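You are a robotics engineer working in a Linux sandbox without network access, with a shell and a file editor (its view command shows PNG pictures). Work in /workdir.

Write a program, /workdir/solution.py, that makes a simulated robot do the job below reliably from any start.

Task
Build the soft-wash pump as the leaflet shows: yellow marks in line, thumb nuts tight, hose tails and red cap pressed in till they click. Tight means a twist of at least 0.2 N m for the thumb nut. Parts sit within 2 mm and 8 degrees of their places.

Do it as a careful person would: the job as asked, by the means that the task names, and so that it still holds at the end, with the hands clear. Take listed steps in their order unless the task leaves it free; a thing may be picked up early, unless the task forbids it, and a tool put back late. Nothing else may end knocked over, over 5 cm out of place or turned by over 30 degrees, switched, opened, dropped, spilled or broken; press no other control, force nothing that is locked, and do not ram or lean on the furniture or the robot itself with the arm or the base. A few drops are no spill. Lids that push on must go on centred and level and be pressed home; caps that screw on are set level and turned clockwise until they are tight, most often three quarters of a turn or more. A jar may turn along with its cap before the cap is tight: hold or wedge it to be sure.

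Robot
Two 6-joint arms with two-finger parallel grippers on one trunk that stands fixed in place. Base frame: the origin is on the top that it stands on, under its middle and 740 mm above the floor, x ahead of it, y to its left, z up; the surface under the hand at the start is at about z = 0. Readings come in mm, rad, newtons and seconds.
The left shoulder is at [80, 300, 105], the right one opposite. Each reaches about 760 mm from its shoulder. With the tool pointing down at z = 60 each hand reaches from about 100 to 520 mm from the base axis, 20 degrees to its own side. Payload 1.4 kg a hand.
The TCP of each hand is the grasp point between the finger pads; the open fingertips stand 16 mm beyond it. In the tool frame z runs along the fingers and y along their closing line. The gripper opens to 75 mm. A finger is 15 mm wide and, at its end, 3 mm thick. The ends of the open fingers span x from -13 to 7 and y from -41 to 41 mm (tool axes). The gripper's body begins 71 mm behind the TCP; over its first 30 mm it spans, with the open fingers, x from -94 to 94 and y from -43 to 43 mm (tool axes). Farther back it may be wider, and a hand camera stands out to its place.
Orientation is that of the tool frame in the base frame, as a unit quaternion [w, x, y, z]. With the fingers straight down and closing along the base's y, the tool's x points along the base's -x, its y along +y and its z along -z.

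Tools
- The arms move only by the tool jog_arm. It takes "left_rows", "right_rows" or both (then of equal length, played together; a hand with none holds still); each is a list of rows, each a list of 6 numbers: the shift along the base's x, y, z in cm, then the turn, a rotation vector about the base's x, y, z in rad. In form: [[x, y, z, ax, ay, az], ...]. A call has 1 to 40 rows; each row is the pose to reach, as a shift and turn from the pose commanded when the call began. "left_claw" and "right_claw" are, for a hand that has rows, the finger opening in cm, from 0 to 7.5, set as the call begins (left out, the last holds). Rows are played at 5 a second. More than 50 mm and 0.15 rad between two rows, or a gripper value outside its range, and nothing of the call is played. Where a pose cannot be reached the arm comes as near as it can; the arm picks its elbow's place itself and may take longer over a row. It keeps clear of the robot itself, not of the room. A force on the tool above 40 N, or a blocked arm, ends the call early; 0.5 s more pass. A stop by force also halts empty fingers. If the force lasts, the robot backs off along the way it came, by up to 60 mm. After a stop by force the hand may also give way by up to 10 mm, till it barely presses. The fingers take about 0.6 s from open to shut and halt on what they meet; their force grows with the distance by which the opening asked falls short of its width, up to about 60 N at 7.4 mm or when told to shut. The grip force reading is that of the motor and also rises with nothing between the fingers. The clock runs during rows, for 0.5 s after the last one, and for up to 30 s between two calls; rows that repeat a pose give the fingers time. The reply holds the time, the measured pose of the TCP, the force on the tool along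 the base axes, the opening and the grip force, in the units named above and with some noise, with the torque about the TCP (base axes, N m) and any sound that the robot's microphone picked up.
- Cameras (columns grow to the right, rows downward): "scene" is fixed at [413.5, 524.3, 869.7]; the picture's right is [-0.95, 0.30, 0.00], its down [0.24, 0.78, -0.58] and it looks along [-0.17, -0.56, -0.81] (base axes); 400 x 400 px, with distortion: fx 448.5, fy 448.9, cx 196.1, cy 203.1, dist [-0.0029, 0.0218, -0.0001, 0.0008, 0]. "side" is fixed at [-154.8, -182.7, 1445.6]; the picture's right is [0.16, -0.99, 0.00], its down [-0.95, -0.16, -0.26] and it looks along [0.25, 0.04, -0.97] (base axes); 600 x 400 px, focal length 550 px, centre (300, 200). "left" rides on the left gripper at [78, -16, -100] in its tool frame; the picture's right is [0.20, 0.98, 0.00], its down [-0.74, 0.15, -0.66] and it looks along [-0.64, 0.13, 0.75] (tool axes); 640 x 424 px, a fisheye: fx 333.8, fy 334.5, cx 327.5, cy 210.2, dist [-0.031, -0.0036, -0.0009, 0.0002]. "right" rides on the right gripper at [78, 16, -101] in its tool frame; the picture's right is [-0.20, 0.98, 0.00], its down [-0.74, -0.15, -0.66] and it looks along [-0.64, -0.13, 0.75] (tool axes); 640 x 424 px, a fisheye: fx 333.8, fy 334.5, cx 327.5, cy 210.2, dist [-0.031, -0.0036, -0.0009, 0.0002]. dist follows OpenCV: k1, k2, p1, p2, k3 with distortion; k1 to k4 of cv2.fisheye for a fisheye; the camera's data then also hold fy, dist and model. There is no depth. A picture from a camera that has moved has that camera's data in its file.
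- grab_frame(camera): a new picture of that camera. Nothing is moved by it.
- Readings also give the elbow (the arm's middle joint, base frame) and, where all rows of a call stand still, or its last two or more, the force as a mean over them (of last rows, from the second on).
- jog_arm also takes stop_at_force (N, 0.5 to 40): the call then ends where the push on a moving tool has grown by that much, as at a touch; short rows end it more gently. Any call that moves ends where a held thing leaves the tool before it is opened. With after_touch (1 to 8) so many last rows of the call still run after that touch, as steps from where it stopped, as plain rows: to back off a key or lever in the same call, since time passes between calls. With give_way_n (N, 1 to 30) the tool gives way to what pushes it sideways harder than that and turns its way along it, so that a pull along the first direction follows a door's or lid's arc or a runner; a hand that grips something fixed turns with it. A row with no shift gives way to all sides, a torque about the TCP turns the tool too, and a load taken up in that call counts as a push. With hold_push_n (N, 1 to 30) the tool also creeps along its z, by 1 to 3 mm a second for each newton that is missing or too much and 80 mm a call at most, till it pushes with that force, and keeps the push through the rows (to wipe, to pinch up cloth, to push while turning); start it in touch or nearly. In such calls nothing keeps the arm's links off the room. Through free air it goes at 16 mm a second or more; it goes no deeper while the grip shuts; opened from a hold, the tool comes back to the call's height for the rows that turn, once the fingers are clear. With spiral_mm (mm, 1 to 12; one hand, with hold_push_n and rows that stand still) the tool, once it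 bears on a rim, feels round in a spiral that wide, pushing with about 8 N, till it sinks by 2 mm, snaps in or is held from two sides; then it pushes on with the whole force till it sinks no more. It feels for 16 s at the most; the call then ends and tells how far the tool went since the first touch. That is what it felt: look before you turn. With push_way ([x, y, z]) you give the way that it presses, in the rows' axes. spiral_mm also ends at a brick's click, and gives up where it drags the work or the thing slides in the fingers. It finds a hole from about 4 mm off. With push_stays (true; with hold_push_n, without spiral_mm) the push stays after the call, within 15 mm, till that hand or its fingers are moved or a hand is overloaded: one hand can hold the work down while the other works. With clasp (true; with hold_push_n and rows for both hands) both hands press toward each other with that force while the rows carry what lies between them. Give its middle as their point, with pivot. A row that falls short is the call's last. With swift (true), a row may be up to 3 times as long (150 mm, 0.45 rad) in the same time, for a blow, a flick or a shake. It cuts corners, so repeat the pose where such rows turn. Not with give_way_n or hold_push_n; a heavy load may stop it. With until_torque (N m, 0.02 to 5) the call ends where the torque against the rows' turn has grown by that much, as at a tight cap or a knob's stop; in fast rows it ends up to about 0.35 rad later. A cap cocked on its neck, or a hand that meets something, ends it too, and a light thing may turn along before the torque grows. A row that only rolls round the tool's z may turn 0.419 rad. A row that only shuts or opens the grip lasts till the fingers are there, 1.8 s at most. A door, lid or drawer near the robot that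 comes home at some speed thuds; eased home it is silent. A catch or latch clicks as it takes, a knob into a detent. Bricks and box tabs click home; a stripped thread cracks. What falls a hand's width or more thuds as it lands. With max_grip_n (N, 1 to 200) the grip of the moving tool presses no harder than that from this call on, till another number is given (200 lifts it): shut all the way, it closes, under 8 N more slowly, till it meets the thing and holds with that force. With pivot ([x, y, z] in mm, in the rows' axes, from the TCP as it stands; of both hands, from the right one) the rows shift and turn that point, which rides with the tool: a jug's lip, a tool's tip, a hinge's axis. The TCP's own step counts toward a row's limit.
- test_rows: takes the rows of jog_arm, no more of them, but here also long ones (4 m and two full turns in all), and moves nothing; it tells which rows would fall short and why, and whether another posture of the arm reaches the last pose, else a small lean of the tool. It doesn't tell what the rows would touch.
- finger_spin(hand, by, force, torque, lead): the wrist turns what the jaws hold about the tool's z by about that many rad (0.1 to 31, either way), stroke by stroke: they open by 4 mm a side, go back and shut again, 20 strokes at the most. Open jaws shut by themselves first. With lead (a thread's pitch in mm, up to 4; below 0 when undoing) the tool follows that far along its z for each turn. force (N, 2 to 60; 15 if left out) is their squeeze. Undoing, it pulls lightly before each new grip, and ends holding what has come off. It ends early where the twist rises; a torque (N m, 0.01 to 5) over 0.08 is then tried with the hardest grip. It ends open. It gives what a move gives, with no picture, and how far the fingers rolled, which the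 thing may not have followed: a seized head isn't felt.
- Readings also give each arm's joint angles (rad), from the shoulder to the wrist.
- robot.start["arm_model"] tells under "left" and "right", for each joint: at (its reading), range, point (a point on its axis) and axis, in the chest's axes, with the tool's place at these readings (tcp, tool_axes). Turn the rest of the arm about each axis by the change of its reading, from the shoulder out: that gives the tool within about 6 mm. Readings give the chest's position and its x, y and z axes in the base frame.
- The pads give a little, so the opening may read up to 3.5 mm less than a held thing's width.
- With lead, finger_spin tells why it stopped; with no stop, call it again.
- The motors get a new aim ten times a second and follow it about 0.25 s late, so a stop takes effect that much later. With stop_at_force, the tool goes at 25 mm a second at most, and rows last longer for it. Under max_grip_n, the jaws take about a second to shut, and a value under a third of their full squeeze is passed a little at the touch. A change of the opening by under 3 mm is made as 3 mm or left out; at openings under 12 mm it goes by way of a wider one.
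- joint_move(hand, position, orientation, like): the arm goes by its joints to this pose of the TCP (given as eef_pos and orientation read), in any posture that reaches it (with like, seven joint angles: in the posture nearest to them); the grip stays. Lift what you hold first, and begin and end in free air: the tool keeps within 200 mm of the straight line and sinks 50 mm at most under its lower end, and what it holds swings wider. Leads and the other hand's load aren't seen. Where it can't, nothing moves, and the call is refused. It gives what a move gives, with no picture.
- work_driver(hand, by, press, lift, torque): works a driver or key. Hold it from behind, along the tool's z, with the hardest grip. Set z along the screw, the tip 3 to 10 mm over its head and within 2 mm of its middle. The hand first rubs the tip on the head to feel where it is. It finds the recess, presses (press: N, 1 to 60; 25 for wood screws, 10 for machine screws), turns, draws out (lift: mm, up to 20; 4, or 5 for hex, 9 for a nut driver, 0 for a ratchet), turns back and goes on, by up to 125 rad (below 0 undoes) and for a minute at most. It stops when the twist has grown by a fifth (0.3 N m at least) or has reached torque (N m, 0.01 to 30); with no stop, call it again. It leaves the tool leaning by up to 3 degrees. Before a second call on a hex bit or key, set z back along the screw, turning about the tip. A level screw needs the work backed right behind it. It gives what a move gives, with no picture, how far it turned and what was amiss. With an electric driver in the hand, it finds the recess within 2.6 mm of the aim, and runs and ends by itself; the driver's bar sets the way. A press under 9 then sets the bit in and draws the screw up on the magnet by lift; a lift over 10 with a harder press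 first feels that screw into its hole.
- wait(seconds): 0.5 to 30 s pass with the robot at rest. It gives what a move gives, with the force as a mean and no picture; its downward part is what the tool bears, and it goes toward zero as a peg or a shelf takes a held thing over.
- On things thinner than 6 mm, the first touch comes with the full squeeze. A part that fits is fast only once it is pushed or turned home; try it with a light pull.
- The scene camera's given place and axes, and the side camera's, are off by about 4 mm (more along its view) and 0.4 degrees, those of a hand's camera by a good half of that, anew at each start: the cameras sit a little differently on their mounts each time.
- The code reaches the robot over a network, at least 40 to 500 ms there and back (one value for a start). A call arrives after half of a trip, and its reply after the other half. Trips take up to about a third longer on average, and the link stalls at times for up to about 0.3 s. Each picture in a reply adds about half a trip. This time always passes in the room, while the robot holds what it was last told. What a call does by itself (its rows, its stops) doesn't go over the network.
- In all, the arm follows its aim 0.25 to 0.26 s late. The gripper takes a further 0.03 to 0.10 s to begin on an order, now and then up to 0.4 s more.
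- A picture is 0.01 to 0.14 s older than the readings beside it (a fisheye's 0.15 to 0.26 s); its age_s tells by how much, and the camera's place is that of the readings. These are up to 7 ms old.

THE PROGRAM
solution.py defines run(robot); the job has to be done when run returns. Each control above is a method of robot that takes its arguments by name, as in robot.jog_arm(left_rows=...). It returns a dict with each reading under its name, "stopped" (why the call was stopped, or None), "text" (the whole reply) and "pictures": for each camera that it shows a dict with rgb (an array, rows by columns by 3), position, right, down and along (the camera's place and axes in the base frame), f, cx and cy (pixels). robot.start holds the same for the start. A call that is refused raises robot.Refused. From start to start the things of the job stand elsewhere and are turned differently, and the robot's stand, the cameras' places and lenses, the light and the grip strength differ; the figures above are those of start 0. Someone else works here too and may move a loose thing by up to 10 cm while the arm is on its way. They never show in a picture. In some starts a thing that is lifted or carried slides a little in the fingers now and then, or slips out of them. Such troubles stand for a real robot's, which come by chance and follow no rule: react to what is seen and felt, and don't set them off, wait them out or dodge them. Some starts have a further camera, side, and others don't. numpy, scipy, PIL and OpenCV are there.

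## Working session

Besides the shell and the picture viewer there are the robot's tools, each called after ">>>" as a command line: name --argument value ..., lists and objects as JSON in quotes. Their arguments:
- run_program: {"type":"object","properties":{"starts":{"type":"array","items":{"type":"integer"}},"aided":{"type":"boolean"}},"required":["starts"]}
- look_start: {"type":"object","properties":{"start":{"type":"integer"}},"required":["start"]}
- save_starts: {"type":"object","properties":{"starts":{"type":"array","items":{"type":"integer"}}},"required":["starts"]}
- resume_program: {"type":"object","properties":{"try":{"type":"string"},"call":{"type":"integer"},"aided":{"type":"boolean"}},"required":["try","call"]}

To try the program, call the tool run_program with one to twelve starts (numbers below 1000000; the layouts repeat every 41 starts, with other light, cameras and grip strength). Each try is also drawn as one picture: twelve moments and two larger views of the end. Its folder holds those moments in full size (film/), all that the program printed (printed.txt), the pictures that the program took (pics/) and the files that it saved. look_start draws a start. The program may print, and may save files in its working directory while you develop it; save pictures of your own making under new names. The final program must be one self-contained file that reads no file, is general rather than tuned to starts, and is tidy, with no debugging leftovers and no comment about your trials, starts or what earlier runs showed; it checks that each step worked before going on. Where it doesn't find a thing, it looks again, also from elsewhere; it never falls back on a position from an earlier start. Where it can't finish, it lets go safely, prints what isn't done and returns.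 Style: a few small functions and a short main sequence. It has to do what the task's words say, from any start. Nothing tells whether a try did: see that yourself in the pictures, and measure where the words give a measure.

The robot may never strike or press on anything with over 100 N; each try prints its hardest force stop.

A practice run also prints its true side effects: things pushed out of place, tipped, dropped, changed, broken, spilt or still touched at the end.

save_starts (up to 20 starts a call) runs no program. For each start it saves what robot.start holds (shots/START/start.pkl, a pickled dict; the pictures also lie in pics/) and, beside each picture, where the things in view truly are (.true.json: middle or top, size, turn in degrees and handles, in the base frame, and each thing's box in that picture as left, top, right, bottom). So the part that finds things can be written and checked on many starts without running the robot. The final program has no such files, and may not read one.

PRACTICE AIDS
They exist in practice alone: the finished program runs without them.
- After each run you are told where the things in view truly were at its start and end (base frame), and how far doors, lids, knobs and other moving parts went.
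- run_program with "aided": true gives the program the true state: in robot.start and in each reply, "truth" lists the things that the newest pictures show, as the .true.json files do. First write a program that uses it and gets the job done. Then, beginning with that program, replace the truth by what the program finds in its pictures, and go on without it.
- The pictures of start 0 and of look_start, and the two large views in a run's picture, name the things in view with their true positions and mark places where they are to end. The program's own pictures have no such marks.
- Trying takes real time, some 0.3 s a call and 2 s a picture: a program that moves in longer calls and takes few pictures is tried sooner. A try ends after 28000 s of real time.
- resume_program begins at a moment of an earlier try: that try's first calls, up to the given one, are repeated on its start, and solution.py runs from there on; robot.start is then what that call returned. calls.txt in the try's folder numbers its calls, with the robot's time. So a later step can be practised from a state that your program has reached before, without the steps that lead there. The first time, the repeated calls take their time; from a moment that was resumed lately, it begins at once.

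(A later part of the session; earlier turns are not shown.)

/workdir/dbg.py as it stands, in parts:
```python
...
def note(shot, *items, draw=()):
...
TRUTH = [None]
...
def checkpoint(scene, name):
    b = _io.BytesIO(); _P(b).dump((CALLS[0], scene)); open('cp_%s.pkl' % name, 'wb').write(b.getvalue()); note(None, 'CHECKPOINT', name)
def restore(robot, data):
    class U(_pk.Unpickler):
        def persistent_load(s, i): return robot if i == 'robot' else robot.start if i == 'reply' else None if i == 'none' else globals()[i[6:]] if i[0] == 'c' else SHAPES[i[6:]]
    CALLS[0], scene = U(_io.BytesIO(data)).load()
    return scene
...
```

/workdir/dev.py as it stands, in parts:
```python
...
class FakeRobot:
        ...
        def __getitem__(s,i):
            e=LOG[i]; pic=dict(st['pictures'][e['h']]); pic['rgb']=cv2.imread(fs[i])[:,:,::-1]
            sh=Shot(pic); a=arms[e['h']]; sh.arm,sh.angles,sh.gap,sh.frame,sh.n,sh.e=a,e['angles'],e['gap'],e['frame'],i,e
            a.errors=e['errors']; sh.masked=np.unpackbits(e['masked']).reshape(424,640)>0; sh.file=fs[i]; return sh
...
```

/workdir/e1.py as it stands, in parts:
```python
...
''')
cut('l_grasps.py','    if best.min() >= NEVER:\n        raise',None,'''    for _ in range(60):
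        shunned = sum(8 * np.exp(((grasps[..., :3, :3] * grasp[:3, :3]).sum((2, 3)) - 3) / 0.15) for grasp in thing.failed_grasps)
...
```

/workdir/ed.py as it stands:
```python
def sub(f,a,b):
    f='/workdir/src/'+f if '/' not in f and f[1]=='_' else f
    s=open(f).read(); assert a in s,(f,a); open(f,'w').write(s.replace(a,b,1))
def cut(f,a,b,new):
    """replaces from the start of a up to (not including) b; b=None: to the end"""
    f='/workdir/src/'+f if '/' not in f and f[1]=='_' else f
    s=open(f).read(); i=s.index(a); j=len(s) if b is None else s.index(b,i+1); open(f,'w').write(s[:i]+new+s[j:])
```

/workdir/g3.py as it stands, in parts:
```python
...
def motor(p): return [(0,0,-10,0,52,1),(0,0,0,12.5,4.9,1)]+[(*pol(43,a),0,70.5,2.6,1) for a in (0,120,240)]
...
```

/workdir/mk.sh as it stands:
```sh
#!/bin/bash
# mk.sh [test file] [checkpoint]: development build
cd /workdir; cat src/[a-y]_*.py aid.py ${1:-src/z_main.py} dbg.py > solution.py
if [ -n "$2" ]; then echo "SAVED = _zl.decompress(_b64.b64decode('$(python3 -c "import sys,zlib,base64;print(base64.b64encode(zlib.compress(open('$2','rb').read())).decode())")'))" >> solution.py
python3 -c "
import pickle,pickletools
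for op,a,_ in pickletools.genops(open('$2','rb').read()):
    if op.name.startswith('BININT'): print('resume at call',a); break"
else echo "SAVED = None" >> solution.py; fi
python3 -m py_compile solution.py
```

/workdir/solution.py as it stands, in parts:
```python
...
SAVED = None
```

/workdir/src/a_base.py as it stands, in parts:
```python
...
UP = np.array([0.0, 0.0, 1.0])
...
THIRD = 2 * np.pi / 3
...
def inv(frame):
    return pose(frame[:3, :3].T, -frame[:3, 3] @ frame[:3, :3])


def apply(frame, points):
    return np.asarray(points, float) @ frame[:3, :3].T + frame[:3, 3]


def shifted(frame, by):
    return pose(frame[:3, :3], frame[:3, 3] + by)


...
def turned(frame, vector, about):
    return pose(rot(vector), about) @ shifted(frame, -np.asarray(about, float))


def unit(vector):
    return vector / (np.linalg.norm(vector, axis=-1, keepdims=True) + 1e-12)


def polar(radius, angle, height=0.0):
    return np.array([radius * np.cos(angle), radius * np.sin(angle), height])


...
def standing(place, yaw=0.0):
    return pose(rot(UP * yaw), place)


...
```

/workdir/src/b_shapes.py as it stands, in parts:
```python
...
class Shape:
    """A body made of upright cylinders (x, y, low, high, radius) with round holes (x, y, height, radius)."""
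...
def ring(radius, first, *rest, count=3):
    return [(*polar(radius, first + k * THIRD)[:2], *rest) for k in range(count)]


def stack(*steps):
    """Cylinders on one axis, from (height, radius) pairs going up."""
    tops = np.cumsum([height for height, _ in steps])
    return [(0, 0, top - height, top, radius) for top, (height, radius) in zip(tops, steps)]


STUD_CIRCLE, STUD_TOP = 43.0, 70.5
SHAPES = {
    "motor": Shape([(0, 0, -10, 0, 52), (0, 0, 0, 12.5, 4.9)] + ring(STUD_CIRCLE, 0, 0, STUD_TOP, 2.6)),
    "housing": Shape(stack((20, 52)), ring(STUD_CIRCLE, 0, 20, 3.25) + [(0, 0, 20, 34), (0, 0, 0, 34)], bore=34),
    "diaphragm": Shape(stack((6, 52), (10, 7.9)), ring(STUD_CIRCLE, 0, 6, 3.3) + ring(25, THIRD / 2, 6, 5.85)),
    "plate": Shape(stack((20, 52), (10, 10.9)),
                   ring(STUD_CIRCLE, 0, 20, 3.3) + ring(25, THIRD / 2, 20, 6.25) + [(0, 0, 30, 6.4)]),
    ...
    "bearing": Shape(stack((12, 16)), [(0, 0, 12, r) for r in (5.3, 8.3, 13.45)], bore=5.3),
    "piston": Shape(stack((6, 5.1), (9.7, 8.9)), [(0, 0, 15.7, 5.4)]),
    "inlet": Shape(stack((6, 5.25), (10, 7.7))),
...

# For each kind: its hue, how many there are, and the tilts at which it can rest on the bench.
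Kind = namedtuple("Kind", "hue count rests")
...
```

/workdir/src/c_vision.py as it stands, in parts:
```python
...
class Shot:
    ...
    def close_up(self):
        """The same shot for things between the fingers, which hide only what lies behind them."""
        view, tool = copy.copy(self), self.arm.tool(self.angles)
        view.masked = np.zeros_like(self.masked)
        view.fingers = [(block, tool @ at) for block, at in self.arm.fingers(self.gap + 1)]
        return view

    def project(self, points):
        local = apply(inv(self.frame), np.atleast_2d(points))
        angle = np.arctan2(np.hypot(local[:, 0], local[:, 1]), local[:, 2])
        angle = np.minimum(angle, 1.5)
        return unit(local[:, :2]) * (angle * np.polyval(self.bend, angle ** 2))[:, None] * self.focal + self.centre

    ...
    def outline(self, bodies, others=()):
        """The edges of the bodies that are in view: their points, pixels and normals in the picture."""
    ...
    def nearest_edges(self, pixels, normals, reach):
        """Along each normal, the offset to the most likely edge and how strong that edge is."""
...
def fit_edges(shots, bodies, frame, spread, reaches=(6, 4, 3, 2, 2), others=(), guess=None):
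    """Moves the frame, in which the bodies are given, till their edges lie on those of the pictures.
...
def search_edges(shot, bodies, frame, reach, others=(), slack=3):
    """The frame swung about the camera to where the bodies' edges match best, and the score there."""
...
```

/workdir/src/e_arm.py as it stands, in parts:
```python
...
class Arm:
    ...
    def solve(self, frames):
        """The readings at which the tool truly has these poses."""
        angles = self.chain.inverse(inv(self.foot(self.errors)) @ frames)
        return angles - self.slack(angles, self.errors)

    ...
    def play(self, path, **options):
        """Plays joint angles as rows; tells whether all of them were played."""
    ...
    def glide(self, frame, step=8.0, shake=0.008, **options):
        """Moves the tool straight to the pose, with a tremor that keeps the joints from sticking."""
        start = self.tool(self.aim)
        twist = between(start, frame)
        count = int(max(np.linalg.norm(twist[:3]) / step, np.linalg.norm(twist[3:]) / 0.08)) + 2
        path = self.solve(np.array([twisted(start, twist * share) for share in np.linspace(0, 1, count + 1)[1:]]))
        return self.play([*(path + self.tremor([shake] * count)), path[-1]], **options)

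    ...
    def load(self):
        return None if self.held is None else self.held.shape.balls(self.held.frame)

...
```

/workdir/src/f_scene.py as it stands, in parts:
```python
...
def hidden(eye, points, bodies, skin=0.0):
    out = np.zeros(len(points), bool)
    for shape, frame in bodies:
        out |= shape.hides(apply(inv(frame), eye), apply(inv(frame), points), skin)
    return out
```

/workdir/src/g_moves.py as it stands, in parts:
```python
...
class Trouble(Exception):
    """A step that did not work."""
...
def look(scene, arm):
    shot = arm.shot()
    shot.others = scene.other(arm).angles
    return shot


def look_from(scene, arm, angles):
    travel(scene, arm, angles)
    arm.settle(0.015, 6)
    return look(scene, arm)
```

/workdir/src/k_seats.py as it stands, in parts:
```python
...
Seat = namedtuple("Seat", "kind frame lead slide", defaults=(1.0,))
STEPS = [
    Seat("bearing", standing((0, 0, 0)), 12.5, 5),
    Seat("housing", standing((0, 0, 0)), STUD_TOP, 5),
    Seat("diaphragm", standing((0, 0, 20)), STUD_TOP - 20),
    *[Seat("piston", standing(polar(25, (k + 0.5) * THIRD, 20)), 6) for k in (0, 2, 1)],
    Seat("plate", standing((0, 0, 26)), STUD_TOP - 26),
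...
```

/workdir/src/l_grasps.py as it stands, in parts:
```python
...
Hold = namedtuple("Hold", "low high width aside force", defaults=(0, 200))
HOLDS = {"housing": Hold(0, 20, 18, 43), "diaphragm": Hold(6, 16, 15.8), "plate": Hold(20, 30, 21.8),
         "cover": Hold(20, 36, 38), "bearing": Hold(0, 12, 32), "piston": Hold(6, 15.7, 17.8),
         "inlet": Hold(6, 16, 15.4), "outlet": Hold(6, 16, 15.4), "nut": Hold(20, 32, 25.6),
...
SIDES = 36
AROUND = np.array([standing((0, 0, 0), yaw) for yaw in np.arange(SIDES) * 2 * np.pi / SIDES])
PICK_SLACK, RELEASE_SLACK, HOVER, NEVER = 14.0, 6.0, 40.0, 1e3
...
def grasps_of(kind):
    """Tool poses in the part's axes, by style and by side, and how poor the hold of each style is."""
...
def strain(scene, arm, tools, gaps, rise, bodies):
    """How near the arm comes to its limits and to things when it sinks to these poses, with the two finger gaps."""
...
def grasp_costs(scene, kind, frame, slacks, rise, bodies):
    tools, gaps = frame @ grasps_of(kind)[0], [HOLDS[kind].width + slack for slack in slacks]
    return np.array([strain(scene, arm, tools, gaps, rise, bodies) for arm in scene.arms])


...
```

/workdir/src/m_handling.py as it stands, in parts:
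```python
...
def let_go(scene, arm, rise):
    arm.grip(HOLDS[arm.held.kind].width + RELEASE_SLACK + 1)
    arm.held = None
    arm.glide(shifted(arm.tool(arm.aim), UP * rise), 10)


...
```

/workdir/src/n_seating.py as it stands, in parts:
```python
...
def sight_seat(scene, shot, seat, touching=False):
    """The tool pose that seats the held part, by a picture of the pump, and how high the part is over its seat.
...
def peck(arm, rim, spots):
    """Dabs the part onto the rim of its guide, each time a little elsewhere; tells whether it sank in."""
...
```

```bash
cd /workdir && cat > brief.py <<'E'
import sys,glob,re
for d in sorted(glob.glob(f'/workdir/runs/{sys.argv[1]}*')):
    print('==',d.split('/')[-1]); out=''
    for l in open(d+'/notes.txt'):
        w=l.split(); v=re.search(r'\[(.*?)\]',l); v=v.group(1).split() if v else []
        if 'PLAN' in l: print(out); out=re.sub(r'\s+',' ',l.strip()).replace('PLAN ','')+' |'
        elif ' peck ' in l: out+=' p(%s)'%','.join(v[:3])
        elif 'OFFSET' in l: out+=' O(%s)'%','.join(v[:3]) if float(v[2])<15 else ''
        elif ' touch ' in l: out+=' T(%s)'%','.join(v[:3])
        elif ' gap ' in l: out+=' gap'+w[2]
        elif '!' in l and 'stops so far' not in l or 'Trouble' in l or 'Error' in l: out+=' '+l.strip()[:90]
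    print(out)
E
python3 brief.py 020 | cut -c1-330
```

```text
== 020_start1

c107 bearing right [ 179. -392. 6.] 0.62 None 3.92 | gap30.80 O(0.4,-0.8,4.5) p(-0.5,-0.2,-6.2) O(0.1,-0.5,-11.3)
c135 housing right [ 186. -170. 10.] 0.50 None 1.81 | gap18.40 O(-4.1,-0.9,3.9) O(0.4,-1.3,4.6) p(-0.7,-0.2,-6.2) O(-0.2,0.,-70.5)
c168 diaphragm right [162. 4. 8.] 0.40 None 3.72 | gap14.50 O(-0.6,-0.9,7.2) O(-0.4,-0.7,4.8) p(-0.2,0.6,-5.7) O(-0.4,0.3,-51.6)
c199 piston right [ 445. -261. 7.8] 0.38 None 3.46 | gap16.50 O(0.6,-0.3,5.5) p(-0.9,0.4,-6.3) O(0.6,0.6,-7.4)
c224 piston right [ 484. -247. 7.8] 0.38 None 3.48 | gap16.50 O(-0.5,0.6,4.3) p(-0.7,-0.2,-2.7) O(-1.3,-0.6,-6.)
c249 piston right [ 481. -471. 7.8] 0.38 None 3.19 | gap16.30 O(-0.6,2.,2.3) p(-0.1,0.7,-4.3) O(0.6,0.4,-6.9)
c276 plate right [378. -47. 15.] 0.40 None 3.69 | gap20.70 O(-3.,-1.8,6.1) O(-0.3,-0.4,1.2) p(-0.,-0.3,-6.1) O(0.3,-0.1,-45.7)
c309 inlet right [ 247. -514. 8.] 0.38 None 3.09 | gap14.30 O(-1.6,0.,4.3) p(0.1,0.4,-4.) O(-0.5,0.6,-5.)
c336 inlet right [ 348. -555. 8.] 0.50 None 3.45 | gap14.50 O(-1.8,-0.3,4.1) p(-0.5,-0.1,-5.4) O(0.3,0.9,-5.5)
c361 inlet right [ 483. -303. 8.] 0.38 None 3.10 | gap14.50 O(-2.3,-0.6,3.2) p(-1.2,0.3,-0.6) O(-0.3,-0.5,-0.6) T(-0.7,-0.1,0.6) p(-1.8,-0.7,-1.6) p(-0.4,1.1,1.1) p(0.2,-0.8,0.9) O(0.5,0.3,1.2) T(1.4,0.3,-1.1) p(0.6,1.,0.2) p(-1.4,0.6,-3.7) O(-0.,0.1,-5.9)
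c393 outlet right [ 197. -301. 8.] 0.38 None 3.15 | gap14.50 O(-0.7,0.6,4.3) p(-0.4,-0.4,-5.7) O(0.5,-0.1,-5.8)
c420 cover left [513. 192. 22.] 0.30 [225. 0. 0.] 7.37 | gap36.90
c442 cover right [225. 0. 22.] 0.50 None 2.73 | gap36.70 O(-1.6,-1.5,5.6) O(-0.7,-1.1,4.4) p(-2.7,-0.4,1.1) O(-1.9,-0.9,2.7) T(1.5,1.9,-2.3) p(-0.7,0.1,0.6) p(-2.3,0.2,0.5) p(-1.9,0.,0.5) O(-1.4,0.,0.5) T(0.3,0.3,-0.4) p(0.7,1.,-6.) O(2.4,2.5,-29.6)
c477 nut right [ 541. -476. 12.8] -1.88 [240.5 -4.2 12.8] 12.07 | gap24.70
c501 nut right [ 105. -449. 12.8] 1.00 None 2.35 | gap24.70 O(-2.5,-0.8,6.6) O(0.1,0.6,4.7) p(-0.8,0.8,0.7) O(0.4,-0.1,1.1) T(1.5,0.1,-0.7) p(1.2,-0.3,0.2) p(1.,-0.1,0.3) p(1.2,-0.7,0.3) O(1.7,-0.1,0.5) T(0.6,0.,-0.3) p(1.7,-0.4,-0.1) p(1.5,-0.1,0.1) p(1.6,-0.5,0.) p(1.6,-0.3,0.1) p(0.8,0.5,-0.1) O(2.1,0.,0.5) T(0.7,0.,-0.3) p(2
== 020_start13

c114 bearing right [243. -21. 6.] 0.75 None 3.25 | gap30.10 O(1.9,-0.6,3.7) p(3.1,2.7,1.5) O(3.4,3.,2.1) T(1.6,2.1,-1.4) p(0.5,0.8,-2.5) p(-0.3,1.4,-3.2) O(0.7,1.6,-11.7)
c149 housing left [129. 80. 10.] 0.50 None 1.93 | gap18.00 O(-0.7,4.4,6.3) O(0.1,-0.9,-1.9) p(-1.,0.2,1.5) O(-1.6,0.1,2.2) T(-0.,-3.2,-2.) p(-1.5,0.6,0.2) p(-1.,0.4,-0.) p(-3.9,1.4,-0.2) O(-3.6,1.3,-0.6) T(0.,0.9,0.6) p(-1.,-0.4,0.2) p(-1.2,1.5,0.5) p(-2.5,0.3,0.3) p(0.5,-0.4,-0.1) p(-2.,2.6,0.3) O(-1.9,3.6,1.2) T(-0.,-1.7,-1.1)
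c201 diaphragm left [288. 305. 8.] 0.40 None 3.88 | gap14.30 O(1.1,0.8,9.3) O(-0.5,-0.5,3.4) p(-0.1,-1.,-12.7) O(0.5,-1.1,-52.2)
c228 piston right [ 132. -147. 7.8] 0.50 None 3.43 | gap16.40 O(1.2,-0.3,4.7) p(0.9,-0.8,-6.) O(1.,-0.1,-6.)
c254 piston left [126. -28. 7.8] 0.50 None 3.39 | gap16.40 O(-0.1,0.8,1.9) p(-0.,0.1,-5.9) O(0.9,-1.4,-6.9)
c280 piston right [ 488. -348. 7.8] 0.50 None 3.29 | gap16.40 O(-0.2,2.,6.2) p(0.,-0.4,-5.3) O(0.9,-0.6,-7.9)
c308 plate left [448. 200. 15.] 0.50 None 3.96 | gap21.10 O(-1.5,5.4,3.7) O(-2.2,-0.8,3.9) p(-1.,0.,-10.9) O(0.4,-1.1,-46.9)
c340 inlet right [232. -68. 8.] 0.50 None 3.21 | gap14.30 O(1.3,1.,4.4) p(-0.8,-0.4,-5.7) O(-0.5,-0.2,-5.7)
c368 inlet left [ 182. -104. 8.] 0.50 None 3.24 | gap14.30 O(0.2,-0.7,3.2) p(-1.1,-0.9,-5.5) O(-0.5,-0.2,-5.4)
c399 inlet right [468. -24. 8.] 0.50 None 3.29 | gap14.30 O(2.3,-0.2,4.8) p(0.8,1.9,0.2) O(1.1,2.1,0.5) T(0.8,0.2,-0.5) p(-0.4,-0.1,-3.) O(-0.4,-0.1,-5.8)
c431 outlet right [ 515. -256. 8.] 0.50 None 3.08 | gap14.30 O(-0.4,0.3,3.7) p(-0.8,-0.5,-5.2) O(-0.3,-0.9,-5.3)
c460 cover left [453. 345. 22.] 0.50 None 1.85 | raise Trouble(f"the {thing.kind} is not where it was seen") <run_path>.Trouble: the cover is not where it was seen
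== 020_start4

c101 bearing left [243. 98. 6.] 0.75 None 3.46 | gap30.90 O(-2.1,2.5,4.3) p(-0.5,-0.1,-2.7) O(-0.3,0.7,-10.5)
c127 housing left [197. 423. 10.] 0.40 None 1.94 | gap18.00 O(-0.7,-0.1,5.6) O(0.,-1.3,3.3) p(-0.1,0.8,-5.5) O(0.7,0.,-69.8)
c161 diaphragm left [375. 534. 8.] 0.40 None 3.61 | gap14.30 O(-0.6,-0.3,8.8) O(0.8,-0.8,2.9) p(-0.7,-0.6,-6.4) O(-0.2,-0.6,-51.4)
c192 piston left [472. 50. 7.8] 0.38 None 3.76 | gap16.30 O(-1.7,1.4,3.4) p(0.1,-0.5,-5.) O(1.1,-1.2,-5.8)
c221 piston left [143. 223. 7.8] 0.38 None 4.73 | gap16.30 O(0.5,1.5,2.8) p(0.2,-0.,-2.2) O(0.1,-0.4,-1.8) T(-2.1,0.5,1.8) p(-0.,-0.6,-2.9) O(1.,-0.8,-6.)
c248 piston left [252. 272. 7.8] 0.38 None 3.30 | gap16.30 O(-0.7,0.8,2.5) p(-1.3,0.3,-5.6) O(-1.4,-0.3,-6.6)
c275 plate left [360. 381. 15.] 0.50 None 3.82 | gap20.70 O(-5.1,0.2,4.) O(1.4,1.3,5.1) p(-1.,0.7,-6.9) O(-0.3,-0.8,-45.7)
c305 inlet left [306. 92. 8.] 0.62 None 4.12 | gap14.60 O(0.,1.1,3.4) p(1.5,-2.,0.6) O(2.1,-2.5,0.7) T(1.2,0.8,-0.7) p(-0.2,-0.,-4.3) O(0.1,-0.5,-5.8)
c334 inlet left [ 228. -142. 8.] 0.50 None 3.13 | gap14.60 O(0.8,0.2,4.) p(-1.2,0.7,-4.3) O(-0.5,-0.4,-4.3)
c359 inlet left [183. 83. 8.] 0.50 None 3.15 | gap14.60 O(-1.6,-0.1,4.7) p(-0.4,-0.4,0.4) O(-0.3,-0.2,0.6) T(0.9,-0.2,-0.5) p(-0.2,-0.1,-0.5) p(-0.9,-0.1,-4.5) O(0.1,-0.2,-4.9)
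c389 outlet left [ 343. -183. 8.] 0.50 None 3.22 | gap14.30 O(-0.,-0.5,6.1) p(-0.8,0.7,-4.8) O(-1.1,-0.1,-5.1)
c418 cover left [601. 462. 22.] 0.60 [180. 0. 0.] 9.14 | gap37.10
c442 cover right [180. 0. 22.] 0.80 None 5.52 | gap37.10 O(-1.1,-3.3,2.9) O(-0.4,-0.,3.2) p(-1.,-0.1,-12.3) O(-0.,0.3,-25.8)
c471 nut right [ 497. -125. 12.8] 1.75 None 4.59 | gap24.50 O(-0.1,1.,8.6) O(-1.,0.7,4.6) p(-1.9,-1.6,3.9) O(-0.4,-1.7,4.6) T(-0.8,-4.9,-4.1) p(-0.5,-1.5,0.4) p(-0.5,-1.,0.5) p(-0.8,-2.5,-0.2) O(-1.3,-3.,-0.1) T(0.,0.1,0.1) p(-1.8,-3.3,-2.1) p(-1.7,-3.4,-2.1) p(-1.5,-3.2,-2.1) p(-1.7,-3.1,-2.1) p(-1.3,-3.4,-2.) O(-0.5,-2.7,-2.3)
```

```bash
cd /workdir && tail -42 runs/020_start4/notes.txt | cut -c1-130 | head -30; grep -n "PLAN nut" -A22 runs/020_start4/notes.txt | cut -c1-150; python3 - <<'E'
import pickle
L=pickle.load(open('/workdir/runs/020_start4/log.pkl','rb'))[1]; print(len(L))
for n in range(len(L)-9,len(L)):
    t=L[n]['truth']; t=t['things'] if isinstance(t,dict) else t
    print(n,[(x['name'],x['centre'],x['yaw'],x['tilt'],x.get('foot_top_z')) for x in t if x['centre'][2]>160])
E
```

```text
c499 peck [-1.7 -3.4 -2.1] [-0.9 -2.  -0. ] [-0.2 -2.5  1.1]
c500 peck [-1.5 -3.2 -2.1] [ 0.7 -0.8  0. ] [-1.4 -2.9  2.3]
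c501 peck [-1.7 -3.1 -2.1] [-0.9 -0.1 -0. ] [-0.1 -1.5  2.2]
c502 peck [-1.3 -3.4 -2. ] [-0.2 -2.6  0. ] [-0.8 -1.6  1. ]
c503 #143 pump [-0.6  0.1 -1.   0.3 -0.   0.1] sh 0.68/333
c503 #143 OFFSET nut [-0.5 -2.7 -2.3] [-1.8  0.8 81. ] [-0.8 -1.6  1. ]
c503 touch [0.4 2.7 2.1]
c504 peck [ 0.3  0.2 -0.7] [0.5 0.6 0. ] [-1.6 -3.   1.9]
c505 peck [ 0.8 -1.  -0.4] [-1.4 -1.6 -0. ] [1.5 1.3 0.3]
c506 peck [ 1.1 -1.1 -0.2] [ 0.7 -1.8  0. ] [-1.2 -0.7 -1.9]
c507 peck [ 0.2  0.1 -0.5] [-0.4  0.9  0. ] [0.7 0.3 1.3]
c508 peck [ 1.3 -1.3 -0.3] [-0.9 -3.  -0. ] [0.8 2.3 0.4]
c509 peck [ 0.3 -0.5 -0.6] [1.1 0.1 0. ] [-0.4  0.3  1.3]
c510 peck [-0.1 -0.5 -0.5] [-1.5 -0.4 -0. ] [1.3 1.6 1.5]
c511 #144 pump [-0.  -1.9 -1.3 -1.5 -0.2  0.1] sh 0.52/338
c511 #144 OFFSET nut [-0.  -0.4 -0.2] [ 1.8 -2.1 80.5] [1.3 1.6 1.5]
c511 touch [0.  0.2 0.2]
c512 peck [ 0.4 -1.8 -0.3] [ 0.3 -3.   0. ] [0.4 2.  0.7]
c513 peck [-0.8 -0.2  0. ] [0.4 1.4 0. ] [ 1.5 -0.4  0.4]
c514 peck [ 0.2 -1.7 -0.4] [-1.6 -2.5 -0. ] [-0.6  0.6  1.8]
c515 peck [ 0.7 -1.9 -0.4] [ 1.3 -1.2  0. ] [ 0.4 -0.6  1.4]
c516 peck [-0.6 -0.5 -0.4] [-1.  1.  0.] [-4.2 -3.9  1.6]
c517 peck [ 0.4 -2.2 -0.4] [-0.6 -3.7  0. ] [1.3 2.2 1.5]
c518 peck [-0.8 -0.2 -0.1] [1.2 1.1 0. ] [ 0.1 -0.8  0.6]
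c519 peck [-1.  -0.5  0. ] [-1.9 -1.3 -0. ] [2.5 1.8 1.9]
c520 peck [ 0.6 -1.9  0.1] [ 0.9 -2.7  0. ] [ 0.4  1.  -0.1]
c521 #145 pump [ 0.8 -2.5 -1.3 -1.7 -0.2  0.1] sh 0.47/342
c521 #145 OFFSET nut [-0.1 -1.4  0.1] [ 0.4 -0.9 80.2] [ 0.4  1.  -0.1]
c521 touch [-0.  -0.1 -0.1]
c521 Traceback (most recent call last):
263:c471 PLAN nut right [ 497.  -125.    12.8] 1.75 None 4.59
264-c475 #135 locate nut [ 0.3 -5.7 -1.8  0.2 -0.7 -0.1] sh 0.77/146
265-c478 #136 locate nut [ 0.1  0.5 -0.1 -0.   0.1 -0.6] sh 0.65/292
266-c479 grasp miss [-0.  -1.3 -1.3 -0.   0.1 -0.3]
267-c481 grasp miss [-0.5 -0.5  0.1 -0.   0.1 -0. ]
268-c482 #137 locate nut [ 0.1  0.2 -0.  -0.1  0.3  0.1] sh 0.55/438
269-c483 gap 24.50 25.60 52.60
270-c485 #138 held [-0.1 -0.  -0.1 -0.   0.1 -0.2] sh 0.68/117 sh 0.68/117
271-c485 best tool 0.75
272-c488 #139 held [ 0.1  0.   0.1 -0.  -0.  -0.2] sh 0.77/26 sh 0.73/26
273-c488 #139 pump [-0.3 -0.4 -1.   0.4 -0.1  0.1] sh 0.78/246
274-c488 #139 OFFSET nut [-0.1  1.   8.6] [-0.5  0.9 80.2] [ 0.3 -0.5 -1.3]
275-c491 #140 pump [ 0.1 -0.6 -0.9  0.4 -0.1 -0. ] sh 0.69/322
276-c491 #140 OFFSET nut [-1.   0.7  4.6] [ 0.1  0.1 80.4] [ 0.9  0.7 -0.3]
277-c491 CHECKPOINT hover13
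278-c492 peck [-1.9 -1.6  3.9] [-0.2 -1.   0. ] [-0.7 -0.9  1.6]
279-c493 #141 pump [-0.9  0.2 -1.2  0.5 -0.   0. ] sh 0.70/326
280-c493 #141 OFFSET nut [-0.4 -1.7  4.6] [-0.2 -1.9 80.5] [-0.7 -0.9  1.6]
281-c493 touch [-0.8 -4.9 -4.1]
282-c494 peck [-0.5 -1.5  0.4] [ 0.1 -0.6  0. ] [-0.6 -0.3  1. ]
283-c495 peck [-0.5 -1.   0.5] [-0.7 -0.9 -0. ] [-0.4  0.3  1.7]
284-c496 peck [-0.8 -2.5 -0.2] [ 0.1 -1.7  0. ] [-1.1  0.1 -0.2]
285-c497 #142 pump [ 0.2 -1.5 -1.5 -1.6 -0.2  0.1] sh 0.50/329
146
137 [('pump cover', [355.0, 185.0, 168.0], -91.0, 0, [146.0, 190.0])]
138 [('pump cover', [355.0, 185.0, 168.0], -91.0, 0, [146.0, 190.0])]
139 [('pump cover', [355.0, 185.0, 168.0], -91.0, 0, [146.0, 190.0]), ('thumb nut', [398.0, 183.0, 193.0], -100.0, 1, [177.0, 209.0])]
140 [('pump cover', [355.0, 185.0, 168.0], -91.0, 0, [146.0, 190.0]), ('thumb nut', [397.0, 183.0, 189.0], -100.0, 0, [173.0, 205.0])]
141 [('pump cover', [355.0, 185.0, 168.0], -91.0, 0, [146.0, 190.0]), ('thumb nut', [397.0, 180.0, 189.0], -100.0, 2, [172.0, 206.0])]
142 [('pump cover', [355.0, 185.0, 168.0], -91.0, 0, [146.0, 190.0]), ('thumb nut', [397.0, 185.0, 188.0], -100.0, 1, [172.0, 205.0])]
143 [('pump cover', [356.0, 185.0, 168.0], -90.0, 0, [146.0, 190.0]), ('thumb nut', [398.0, 185.0, 186.0], -99.0, 0, [170.0, 202.0])]
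144 [('pump cover', [356.0, 185.0, 168.0], -91.0, 0, [146.0, 190.0]), ('thumb nut', [399.0, 185.0, 186.0], -100.0, 0, [170.0, 202.0])]
145 [('pump cover', [356.0, 185.0, 168.0], -91.0, 0, [146.0, 190.0]), ('thumb nut', [399.0, 185.0, 186.0], -100.0, 0, [170.0, 202.0])]
```

```bash
cd /workdir && cat > e2.py <<'E'
from ed import *
sub('b_shapes.py','Shape(stack((6, 52), (10, 7.9)), ring(STUD_CIRCLE, 0, 6, 3.3) + ring(25, THIRD / 2, 6, 5.85))','Shape(stack((4, 52), (12, 7.9)), ring(STUD_CIRCLE, 0, 4, 3.3) + ring(25, THIRD / 2, 4, 5.85))')
sub('b_shapes.py','Shape(stack((6, 5.1), (9.7, 8.9)), [(0, 0, 15.7, 5.4)])','Shape(stack((7, 5.1), (9, 8.9)), [(0, 0, 16, 5.4)])')
E
python3 e2.py; cat > rims.py <<'E'
# per-rim corrections of the shapes from logged fits
from dev import *
import collections
ZS={'plate':24,'inlet':38,'outlet':48,'cover':44,'piston':17,'diaphragm':20}
def keys_of(kind,shape,pts):
    rims=[(x,y,z,r) for x,y,lo,hi,r in shape.solids for z in (lo,hi)]+HOLES[kind]
    R=np.array(rims); d=np.hypot(np.hypot(pts[:,:1]-R[:,0],pts[:,1:2]-R[:,1])-R[:,3],(pts[:,2:]-R[:,2])*1e-2)
    k=d.argmin(1); on=np.abs(pts[:,2]-R[k,2])<1e-3
    rad=unit((pts-R[k,:3])*(1,1,0)); out=unit(R[k,:3]*(1,1,0))
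    return [(kind,round(np.hypot(*R[j,:2]),1),R[j,3],R[j,2]) for j in k],on,rad,out
src=open('src/b_shapes.py').read(); HOLES={}
class S2(Shape):
    def __init__(s,a,holes=(),bore=0): super().__init__(a,holes,bore); s.holes=list(holes)
g=dict(globals()); g['Shape']=S2; exec(src[src.index('STUD_CIRCLE, STUD_TOP'):src.index('# For each kind')],g); HOLES={k:v.holes for k,v in g['SHAPES'].items()}
idx={}; H=collections.defaultdict(float); blocks=[]
def ix(k): return idx.setdefault(k,len(idx))
for run in sys.argv[1:]:
    arms,L=load(run)
    for n in range(len(L)):
        e=L.__getitem__(n).e if pickle and 0 else None
        sh=L[n]; e=sh.e
        for txt,(bodies,frame) in zip([t for t in e['text'] if t.split()[0] in('locate','held','pump','done')],e.get('fits',[])):
            w=txt.split()[0]
            if w=='held': continue
            B=[(k,a.copy()) for k,a in bodies]
            if w!='locate':
                for k,a in B:
                    if k in ZS: a[2,3]=ZS[k]
                if w=='pump': continue
            view=sh.close_up() if w=='locate' else sh
            bs=[(SHAPES[k],a) for k,a in B]
            st=search_edges(view,bs,frame,8)[0]
            fit=fit_edges([view],bs,st,[4,4,4,.02,.02,.05],(4,3,2,2))
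            if fit.share<0.5: continue
            J=[];P=[];o=[];W=[]
            for k,a in B:
                f=fit.frame@a; pts,px,nm=view.outline([(SHAPES[k],f)],[(s,fit.frame@b) for s,b in bs if b is not a and 0])
                if not len(pts): continue
                keep=~hidden(view.frame[:3,3],pts,[(s,fit.frame@b) for s,b in bs],0.35); pts,px,nm=pts[keep],px[keep],nm[keep]
                if not len(pts): continue
                off,s=view.nearest_edges(px,nm,2.5)
                sl=np.stack([((view.project(pts+0.1*x)-px)*nm).sum(1)*10 for x in np.eye(3)],1)
                ks,on,rad,out=keys_of(k,SHAPES[k],apply(inv(f),pts)); sl_l=sl@f[:3,:3]
                for i in range(len(pts)):
                    row={ix(ks[i][:3]+('r',)):sl_l[i]@rad[i]}
                    if on[i]: row[ix(ks[i]+('z',))]=sl_l[i,2]
                    if ks[i][1]>0: row[ix(ks[i][:3]+('R',))]=sl_l[i]@out[i]
                    P.append(row)
                J.append(np.c_[sl,np.cross(pts-fit.frame[:3,3],sl)]); o.append(off); W.append(np.clip((s-2)/8,0,1)/(1+(off/1.2)**2)**2)
            blocks.append((np.vstack(J),P,np.concatenate(o),np.concatenate(W)))
N=len(idx); A=np.zeros((N,N)); b=np.zeros(N)
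for J,P,o,W in blocks:
    M=np.zeros((len(P),N))
    for i,r in enumerate(P):
        for k,v in r.items(): M[i,k]=v
    C=np.linalg.inv(J.T@(J*W[:,None])+np.diag(np.array([3,3,3,.02,.02,.05])**-2.)); MJ=M.T@(J*W[:,None])
    A+=M.T@(M*W[:,None])-MJ@C@MJ.T; b+=M.T@(W*o)-MJ@C@(J.T@(W*o))
x=np.linalg.solve(A+np.eye(N)*30,b); last=None
for k in sorted(idx,key=lambda k:(k[0],k[1],k[2],str(k[3:]))):
    if A[idx[k],idx[k]]<40: continue
    if k[:3]!=last: print('\n',k[0],'R',k[1],'r',k[2],end=': '); last=k[:3]
    print(*k[3:],'%+.2f'%x[idx[k]],end='  ')
E
time python3 rims.py 020_start1 020_start4 020_start13
```

```text
 bearing R 0.0 r 5.3: r -0.10  12.0 z -0.10  
 bearing R 0.0 r 8.3: r +0.08  12.0 z -0.12  
 bearing R 0.0 r 13.45: r -0.18  12.0 z -0.15  
 bearing R 0.0 r 16.0: r -0.06  0.0 z +0.06  12.0 z -0.15  
 cover R 0.0 r 6.9: r -0.01  36.0 z -0.01  44.0 z +0.20  
 cover R 0.0 r 19.0: r +0.01  20.0 z -0.21  36.0 z -0.18  
 cover R 0.0 r 52.0: r +0.02  0.0 z +0.17  20.0 z -0.28  
 cover R 37.0 r 5.8: R +0.10  r -0.10  30.5 z +0.14  
 cover R 37.0 r 9.9: R +0.07  r -0.02  20.0 z +0.06  30.5 z +0.09  
 cover R 43.0 r 3.3: R +0.02  r -0.00  20.0 z -0.23  
 diaphragm R 0.0 r 7.9: r +0.03  16.0 z -0.53  4.0 z +0.02  
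 diaphragm R 0.0 r 52.0: r +0.01  0.0 z +0.20  4.0 z +0.02  
 diaphragm R 25.0 r 5.85: R -0.02  r -0.08  4.0 z +0.01  
 diaphragm R 43.0 r 3.3: R -0.03  r -0.01  4.0 z +0.04  
 housing R 0.0 r 34.0: r -0.14  0.0 z +0.20  20.0 z -0.14  
 housing R 0.0 r 52.0: r -0.05  0.0 z +0.05  20.0 z -0.13  
 housing R 43.0 r 3.25: R -0.00  r -0.02  20.0 z -0.04  
 inlet R 0.0 r 5.25: r -0.06  0.0 z +0.15  
 inlet R 0.0 r 7.7: r +0.06  16.0 z -0.12  6.0 z +0.29  
 motor R 0.0 r 4.9: r -0.13  12.5 z +0.13  
 motor R 0.0 r 52.0: r -0.09  0.0 z -0.16  
 motor R 43.0 r 2.6: R -0.01  r +0.07  70.5 z -0.16  
 nut R 0.0 r 3.2: r +0.04  0.0 z +0.18  32.0 z -0.08  
 nut R 0.0 r 5.85: r +0.04  0.0 z -0.11  20.0 z +0.07  
 nut R 0.0 r 12.8: r +0.07  20.0 z +0.03  32.0 z -0.10  
 outlet R 0.0 r 5.25: r -0.06  
 outlet R 0.0 r 7.7: r +0.05  16.0 z -0.17  6.0 z +0.18  
 piston R 0.0 r 5.1: r +0.08  0.0 z +0.46  
 piston R 0.0 r 5.4: r -0.05  16.0 z +0.22  
 piston R 0.0 r 8.9: r +0.02  16.0 z -0.13  7.0 z +0.24  
 plate R 0.0 r 6.4: r -0.01  30.0 z -0.25  
 plate R 0.0 r 10.9: r -0.02  20.0 z +0.30  30.0 z -0.27  
 plate R 0.0 r 52.0: r -0.01  0.0 z +0.13  20.0 z +0.04  
 plate R 25.0 r 6.25: R -0.01  r -0.05  20.0 z +0.10  
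 plate R 43.0 r 3.3: R -0.02  r +0.02  20.0 z +0.07  
real	0m14.278s
user	0m13.582s
sys	0m0.605s
```

```bash
cd /workdir && cat > e2.py <<'E'
from ed import *
sub('b_shapes.py','stack((4, 52), (12, 7.9))','stack((4, 52), (11.6, 7.9))')
sub('b_shapes.py','Shape(stack((7, 5.1), (9, 8.9)), [(0, 0, 16, 5.4)])','Shape(stack((6.8, 5.15), (8.8, 8.9)), [(0, 0, 15.6, 5.4)])')
sub('l_grasps.py','"diaphragm": Hold(6, 16, 15.8)','"diaphragm": Hold(4, 16, 15.8)')
sub('l_grasps.py','Hold(6, 15.7, 17.8)','Hold(6.8, 15.6, 17.8)')
cut('k_seats.py','    *[Seat("piston"','\n]\n','''    *[Seat("piston", standing(polar(25, (k + 0.5) * THIRD, 17.2)), 6.8) for k in (0, 2, 1)],
    Seat("plate", standing((0, 0, 24)), STUD_TOP - 24),
    *[Seat("inlet", standing(polar(25, (k + 0.5) * THIRD, 38)), 6) for k in (0, 2, 1)],
    Seat("outlet", standing((0, 0, 48)), 6),
    Seat("cover", standing((0, 0, 44)), STUD_TOP - 44),
    *[Seat("nut", standing(polar(STUD_CIRCLE, k * THIRD, 64)), STUD_TOP - 64) for k in range(3)],
    Seat("cap", standing((0, 0, 80)), 8),
    *[Seat("tail", standing(polar(37, side * THIRD / 2, 64.5)), 10) for side in (-1, 1)],''')
E
python3 e2.py; cat > src/o_nuts.py <<'E'


# ---------------------------------------------------------------- screwing the nuts down

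def clockwise_run(costs):
    """The sides, in clockwise order, of the longest run on which the hand is well free."""
    free = np.r_[False, np.tile(costs[::-1] < 5, 2), False]
    runs = np.flatnonzero(np.diff(free)).reshape(-1, 2)
    first, end = max(runs, key=np.diff, default=(0, 0))
    return (SIDES - 1 - np.arange(first, min(end, first + SIDES))) % SIDES


def plan_strokes(scene, nut):
    """The arm, and the grasps through which it turns the nut farthest in one stroke."""
    grasps, hold_costs = grasps_of("nut")
    costs = grasp_costs(scene, "nut", nut, [PICK_SLACK] * 2, 25, scene.bodies())
    options = [(arm, grasps[style], clockwise_run(cost), hold_costs[style])
               for arm, styles in zip(scene.arms, costs) for style, cost in enumerate(styles)]
    arm, sides, run, _ = max(options, key=lambda option: len(option[2]) - 1.5 * option[3])
    if len(run) < 4:
        raise Trouble("the hands have no room to turn the nut")
    return arm, sides[run]
E
cat > t2.py <<'E'


def true_of(arm, name='thumb nut'):
    look(SC[0], arm); t = TRUTH[0]; t = t['things'] if isinstance(t, dict) else t
    return [(x['centre'], x['yaw'], x['tilt']) for x in t if x['name'] == name and x['centre'][2] > 160]
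SC = []
def run(robot):
    scene = restore(robot, SAVED); SC.append(scene)
    scene.built[1:] = [(SHAPES[s.kind], s.frame) for s in STEPS[:12]]
    arm, seat = scene.arms[1], STEPS[12]
    tools = scene.motor.frame @ shifted(seat.frame, UP * 4) @ AROUND @ inv(arm.held.frame)
    run = clockwise_run(strain(scene, arm, tools, [32, 25], 20, scene.bodies()))
    note(None, 'run', run)
    arm.glide(shifted(arm.tool(), UP * 15))
    shot = look_from(scene, arm, arm.solve(shifted(tools[run[0]], UP * 12)))
    tool = sight_seat(scene, shot, seat)[0]
    for k in range(6):
        peck(arm, shifted(tool, UP * seat.lead), [polar(0.4 * np.sqrt(k), 2.4 * k)])
        note(None, true_of(arm))
        if true_of(arm)[0][0][2] < 187.5: break
        tool = sight_seat(scene, look(scene, arm), seat, True)[0]
    nut = tool @ arm.held.frame
    for j in range(0, len(run) - 1, 3):
        arm.play([arm.solve(turned(tool, -UP * a, nut[:3, 3])) for a in np.radians(np.linspace(10 * j, 10 * min(j + 3, len(run) - 1), 8))], max_grip_n=18)
        note(None, 'turn', j, true_of(arm), arm.force, arm.reply['right_moment'] * 100, arm.gap)
    let_go(scene, arm, 30)
    note(None, 'released', true_of(arm))
    checkpoint(scene, 'nut')
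    arm, grasps = plan_strokes(scene, scene.motor.frame @ shifted(seat.frame, UP * 2))
    note(None, 'strokes', arm.name, len(grasps), np.arctan2(-grasps[0][2, 0], -grasps[0][2, 2]), grasps[0][:3, 3])
E
./mk.sh t2.py runs/020_start4/cp_hover13.pkl
```

```text
resume at call 491
```

>>> resume_program --try "020_start4" --call 491 --aided true

```text
start 4: the program ran to its end; ended at 960 s after 18 calls; force stops 0; side effects: none; picture: runs/021_start4/film.png
truly, at the start (base frame, mm): cam bearing middle [243.0, 98.0, 6.0], turned -16.0 degrees; drive housing middle [197.0, 423.0, 10.0], turned 74.0 degrees; diaphragm plate middle [375.0, 534.0, 8.0], turned 111.0 degrees; diaphragm piston middle [472.0, 50.0, 8.0], turned -144.0 degrees; inlet valve middle [306.0, 92.0, 8.0], turned 155.0 degrees; diaphragm piston middle [143.0, 223.0, 8.0], turned 22.0 degrees; inlet valve middle [228.0, -142.0, 8.0], turned 132.0 degrees; diaphragm piston middle [252.0, 272.0, 8.0], turned 180.0 degrees; inlet valve middle [183.0, 83.0, 8.0], turned 35.0 degrees; valve plate middle [360.0, 381.0, 15.0], turned -103.0 degrees; outlet valve middle [343.0, -183.0, 8.0], turned -44.0 degrees; pump cover middle [601.0, 462.0, 22.0], turned 92.0 degrees; thumb nut middle [497.0, -125.0, 13.0], turned -162.0 degrees; thumb nut middle [166.0, 173.0, 13.0], turned 41.0 degrees; thumb nut middle [102.0, 115.0, 13.0], turned -70.0 degrees; hose tail middle [465.0, 116.0, 8.0], turned -128.0 degrees
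truly, at the end (base frame, mm): cam bearing middle [355.0, 185.0, 108.0], turned -23.0 degrees; drive housing middle [356.0, 185.0, 112.0], turned -89.0 degrees; diaphragm plate middle [356.0, 185.0, 130.0], turned 30.0 degrees; diaphragm piston middle [369.0, 206.0, 127.0], turned -111.0 degrees; inlet valve middle [369.0, 206.0, 148.0], turned -141.0 degrees; diaphragm piston middle [369.0, 163.0, 127.0], turned -52.0 degrees; inlet valve middle [369.0, 163.0, 148.0], turned 179.0 degrees; diaphragm piston middle [332.0, 185.0, 127.0], turned 151.0 degrees; inlet valve middle [332.0, 184.0, 148.0], turned 80.0 degrees; valve plate middle [356.0, 184.0, 141.0], turned -90.0 degrees; pump cover middle [356.0, 185.0, 168.0], turned -90.0 degrees; thumb nut middle [399.0, 185.0, 186.0], turned -129.0 degrees; thumb nut middle [166.0, 173.0, 13.0], turned 41.0 degrees; thumb nut middle [102.0, 115.0, 13.0], turned -70.0 degrees; hose tail middle [465.0, 116.0, 8.0], turned -128.0 degrees; hose tail middle [102.0, -15.0, 8.0], turned -141.0 degrees
```

```bash
cd /workdir && cut -c1-160 runs/021_start4/notes.txt; python3 show.py 021_start4 0 1 2 7 8 -s 0.8 -n 3
```

```text
c491 run [10  9  8  7  6  5]
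c495 #0 pump [ 0.2 -0.8  1.1  0.2 -0.1  0.1] sh 0.73/188
c495 #0 OFFSET nut [-0.3  1.4 10.3] [ 0.3 -0.  99.8] [-1.3 -1.2  0.1]
c496 peck [-1.5 -1.6  1.6] [0. 0. 0.] [-2.6 -1.9  1.3]
c497 [([398.0, 181.0, 189.0], -80.0, 1)]
c499 #3 pump [-0.1 -0.6  0.4  0.4  0.   0.2] sh 0.79/272
c499 #3 OFFSET nut [-0.8 -1.4  2.6] [-0.6 -1.5 99.5] [-2.6 -1.9  1.3]
c499 touch [ 0.5 -2.8 -2.3]
c500 peck [-0.8 -0.4 -2.3] [-0.3  0.3  0. ] [ 0.5 -0.5  1.2]
c501 [([398.0, 185.0, 186.0], -81.0, 0)]
c504 turn 0 [([398.0, 185.0, 186.0], -109.0, 0)] [ 2.6  0.3 -0.6] [0.09, 0.02, 0.13, 0.09, 0.02, 0.13, 0.09, 0.02, 0.13, 0.09, 0.02, 0.13, 0.09, 0.02, 0.13, 0.0
c506 turn 3 [([399.0, 185.0, 186.0], -129.0, 0)] [-0.4 -0.5 -0.4] [-0.01, -0.05, 0.1, -0.01, -0.05, 0.1, -0.01, -0.05, 0.1, -0.01, -0.05, 0.1, -0.01, -0.05, 0.1
c509 released [([399.0, 185.0, 186.0], -129.0, 0)]
c509 CHECKPOINT nut
c509 strokes left 13 0.75 [-4.3 -3.6 34. ]
```

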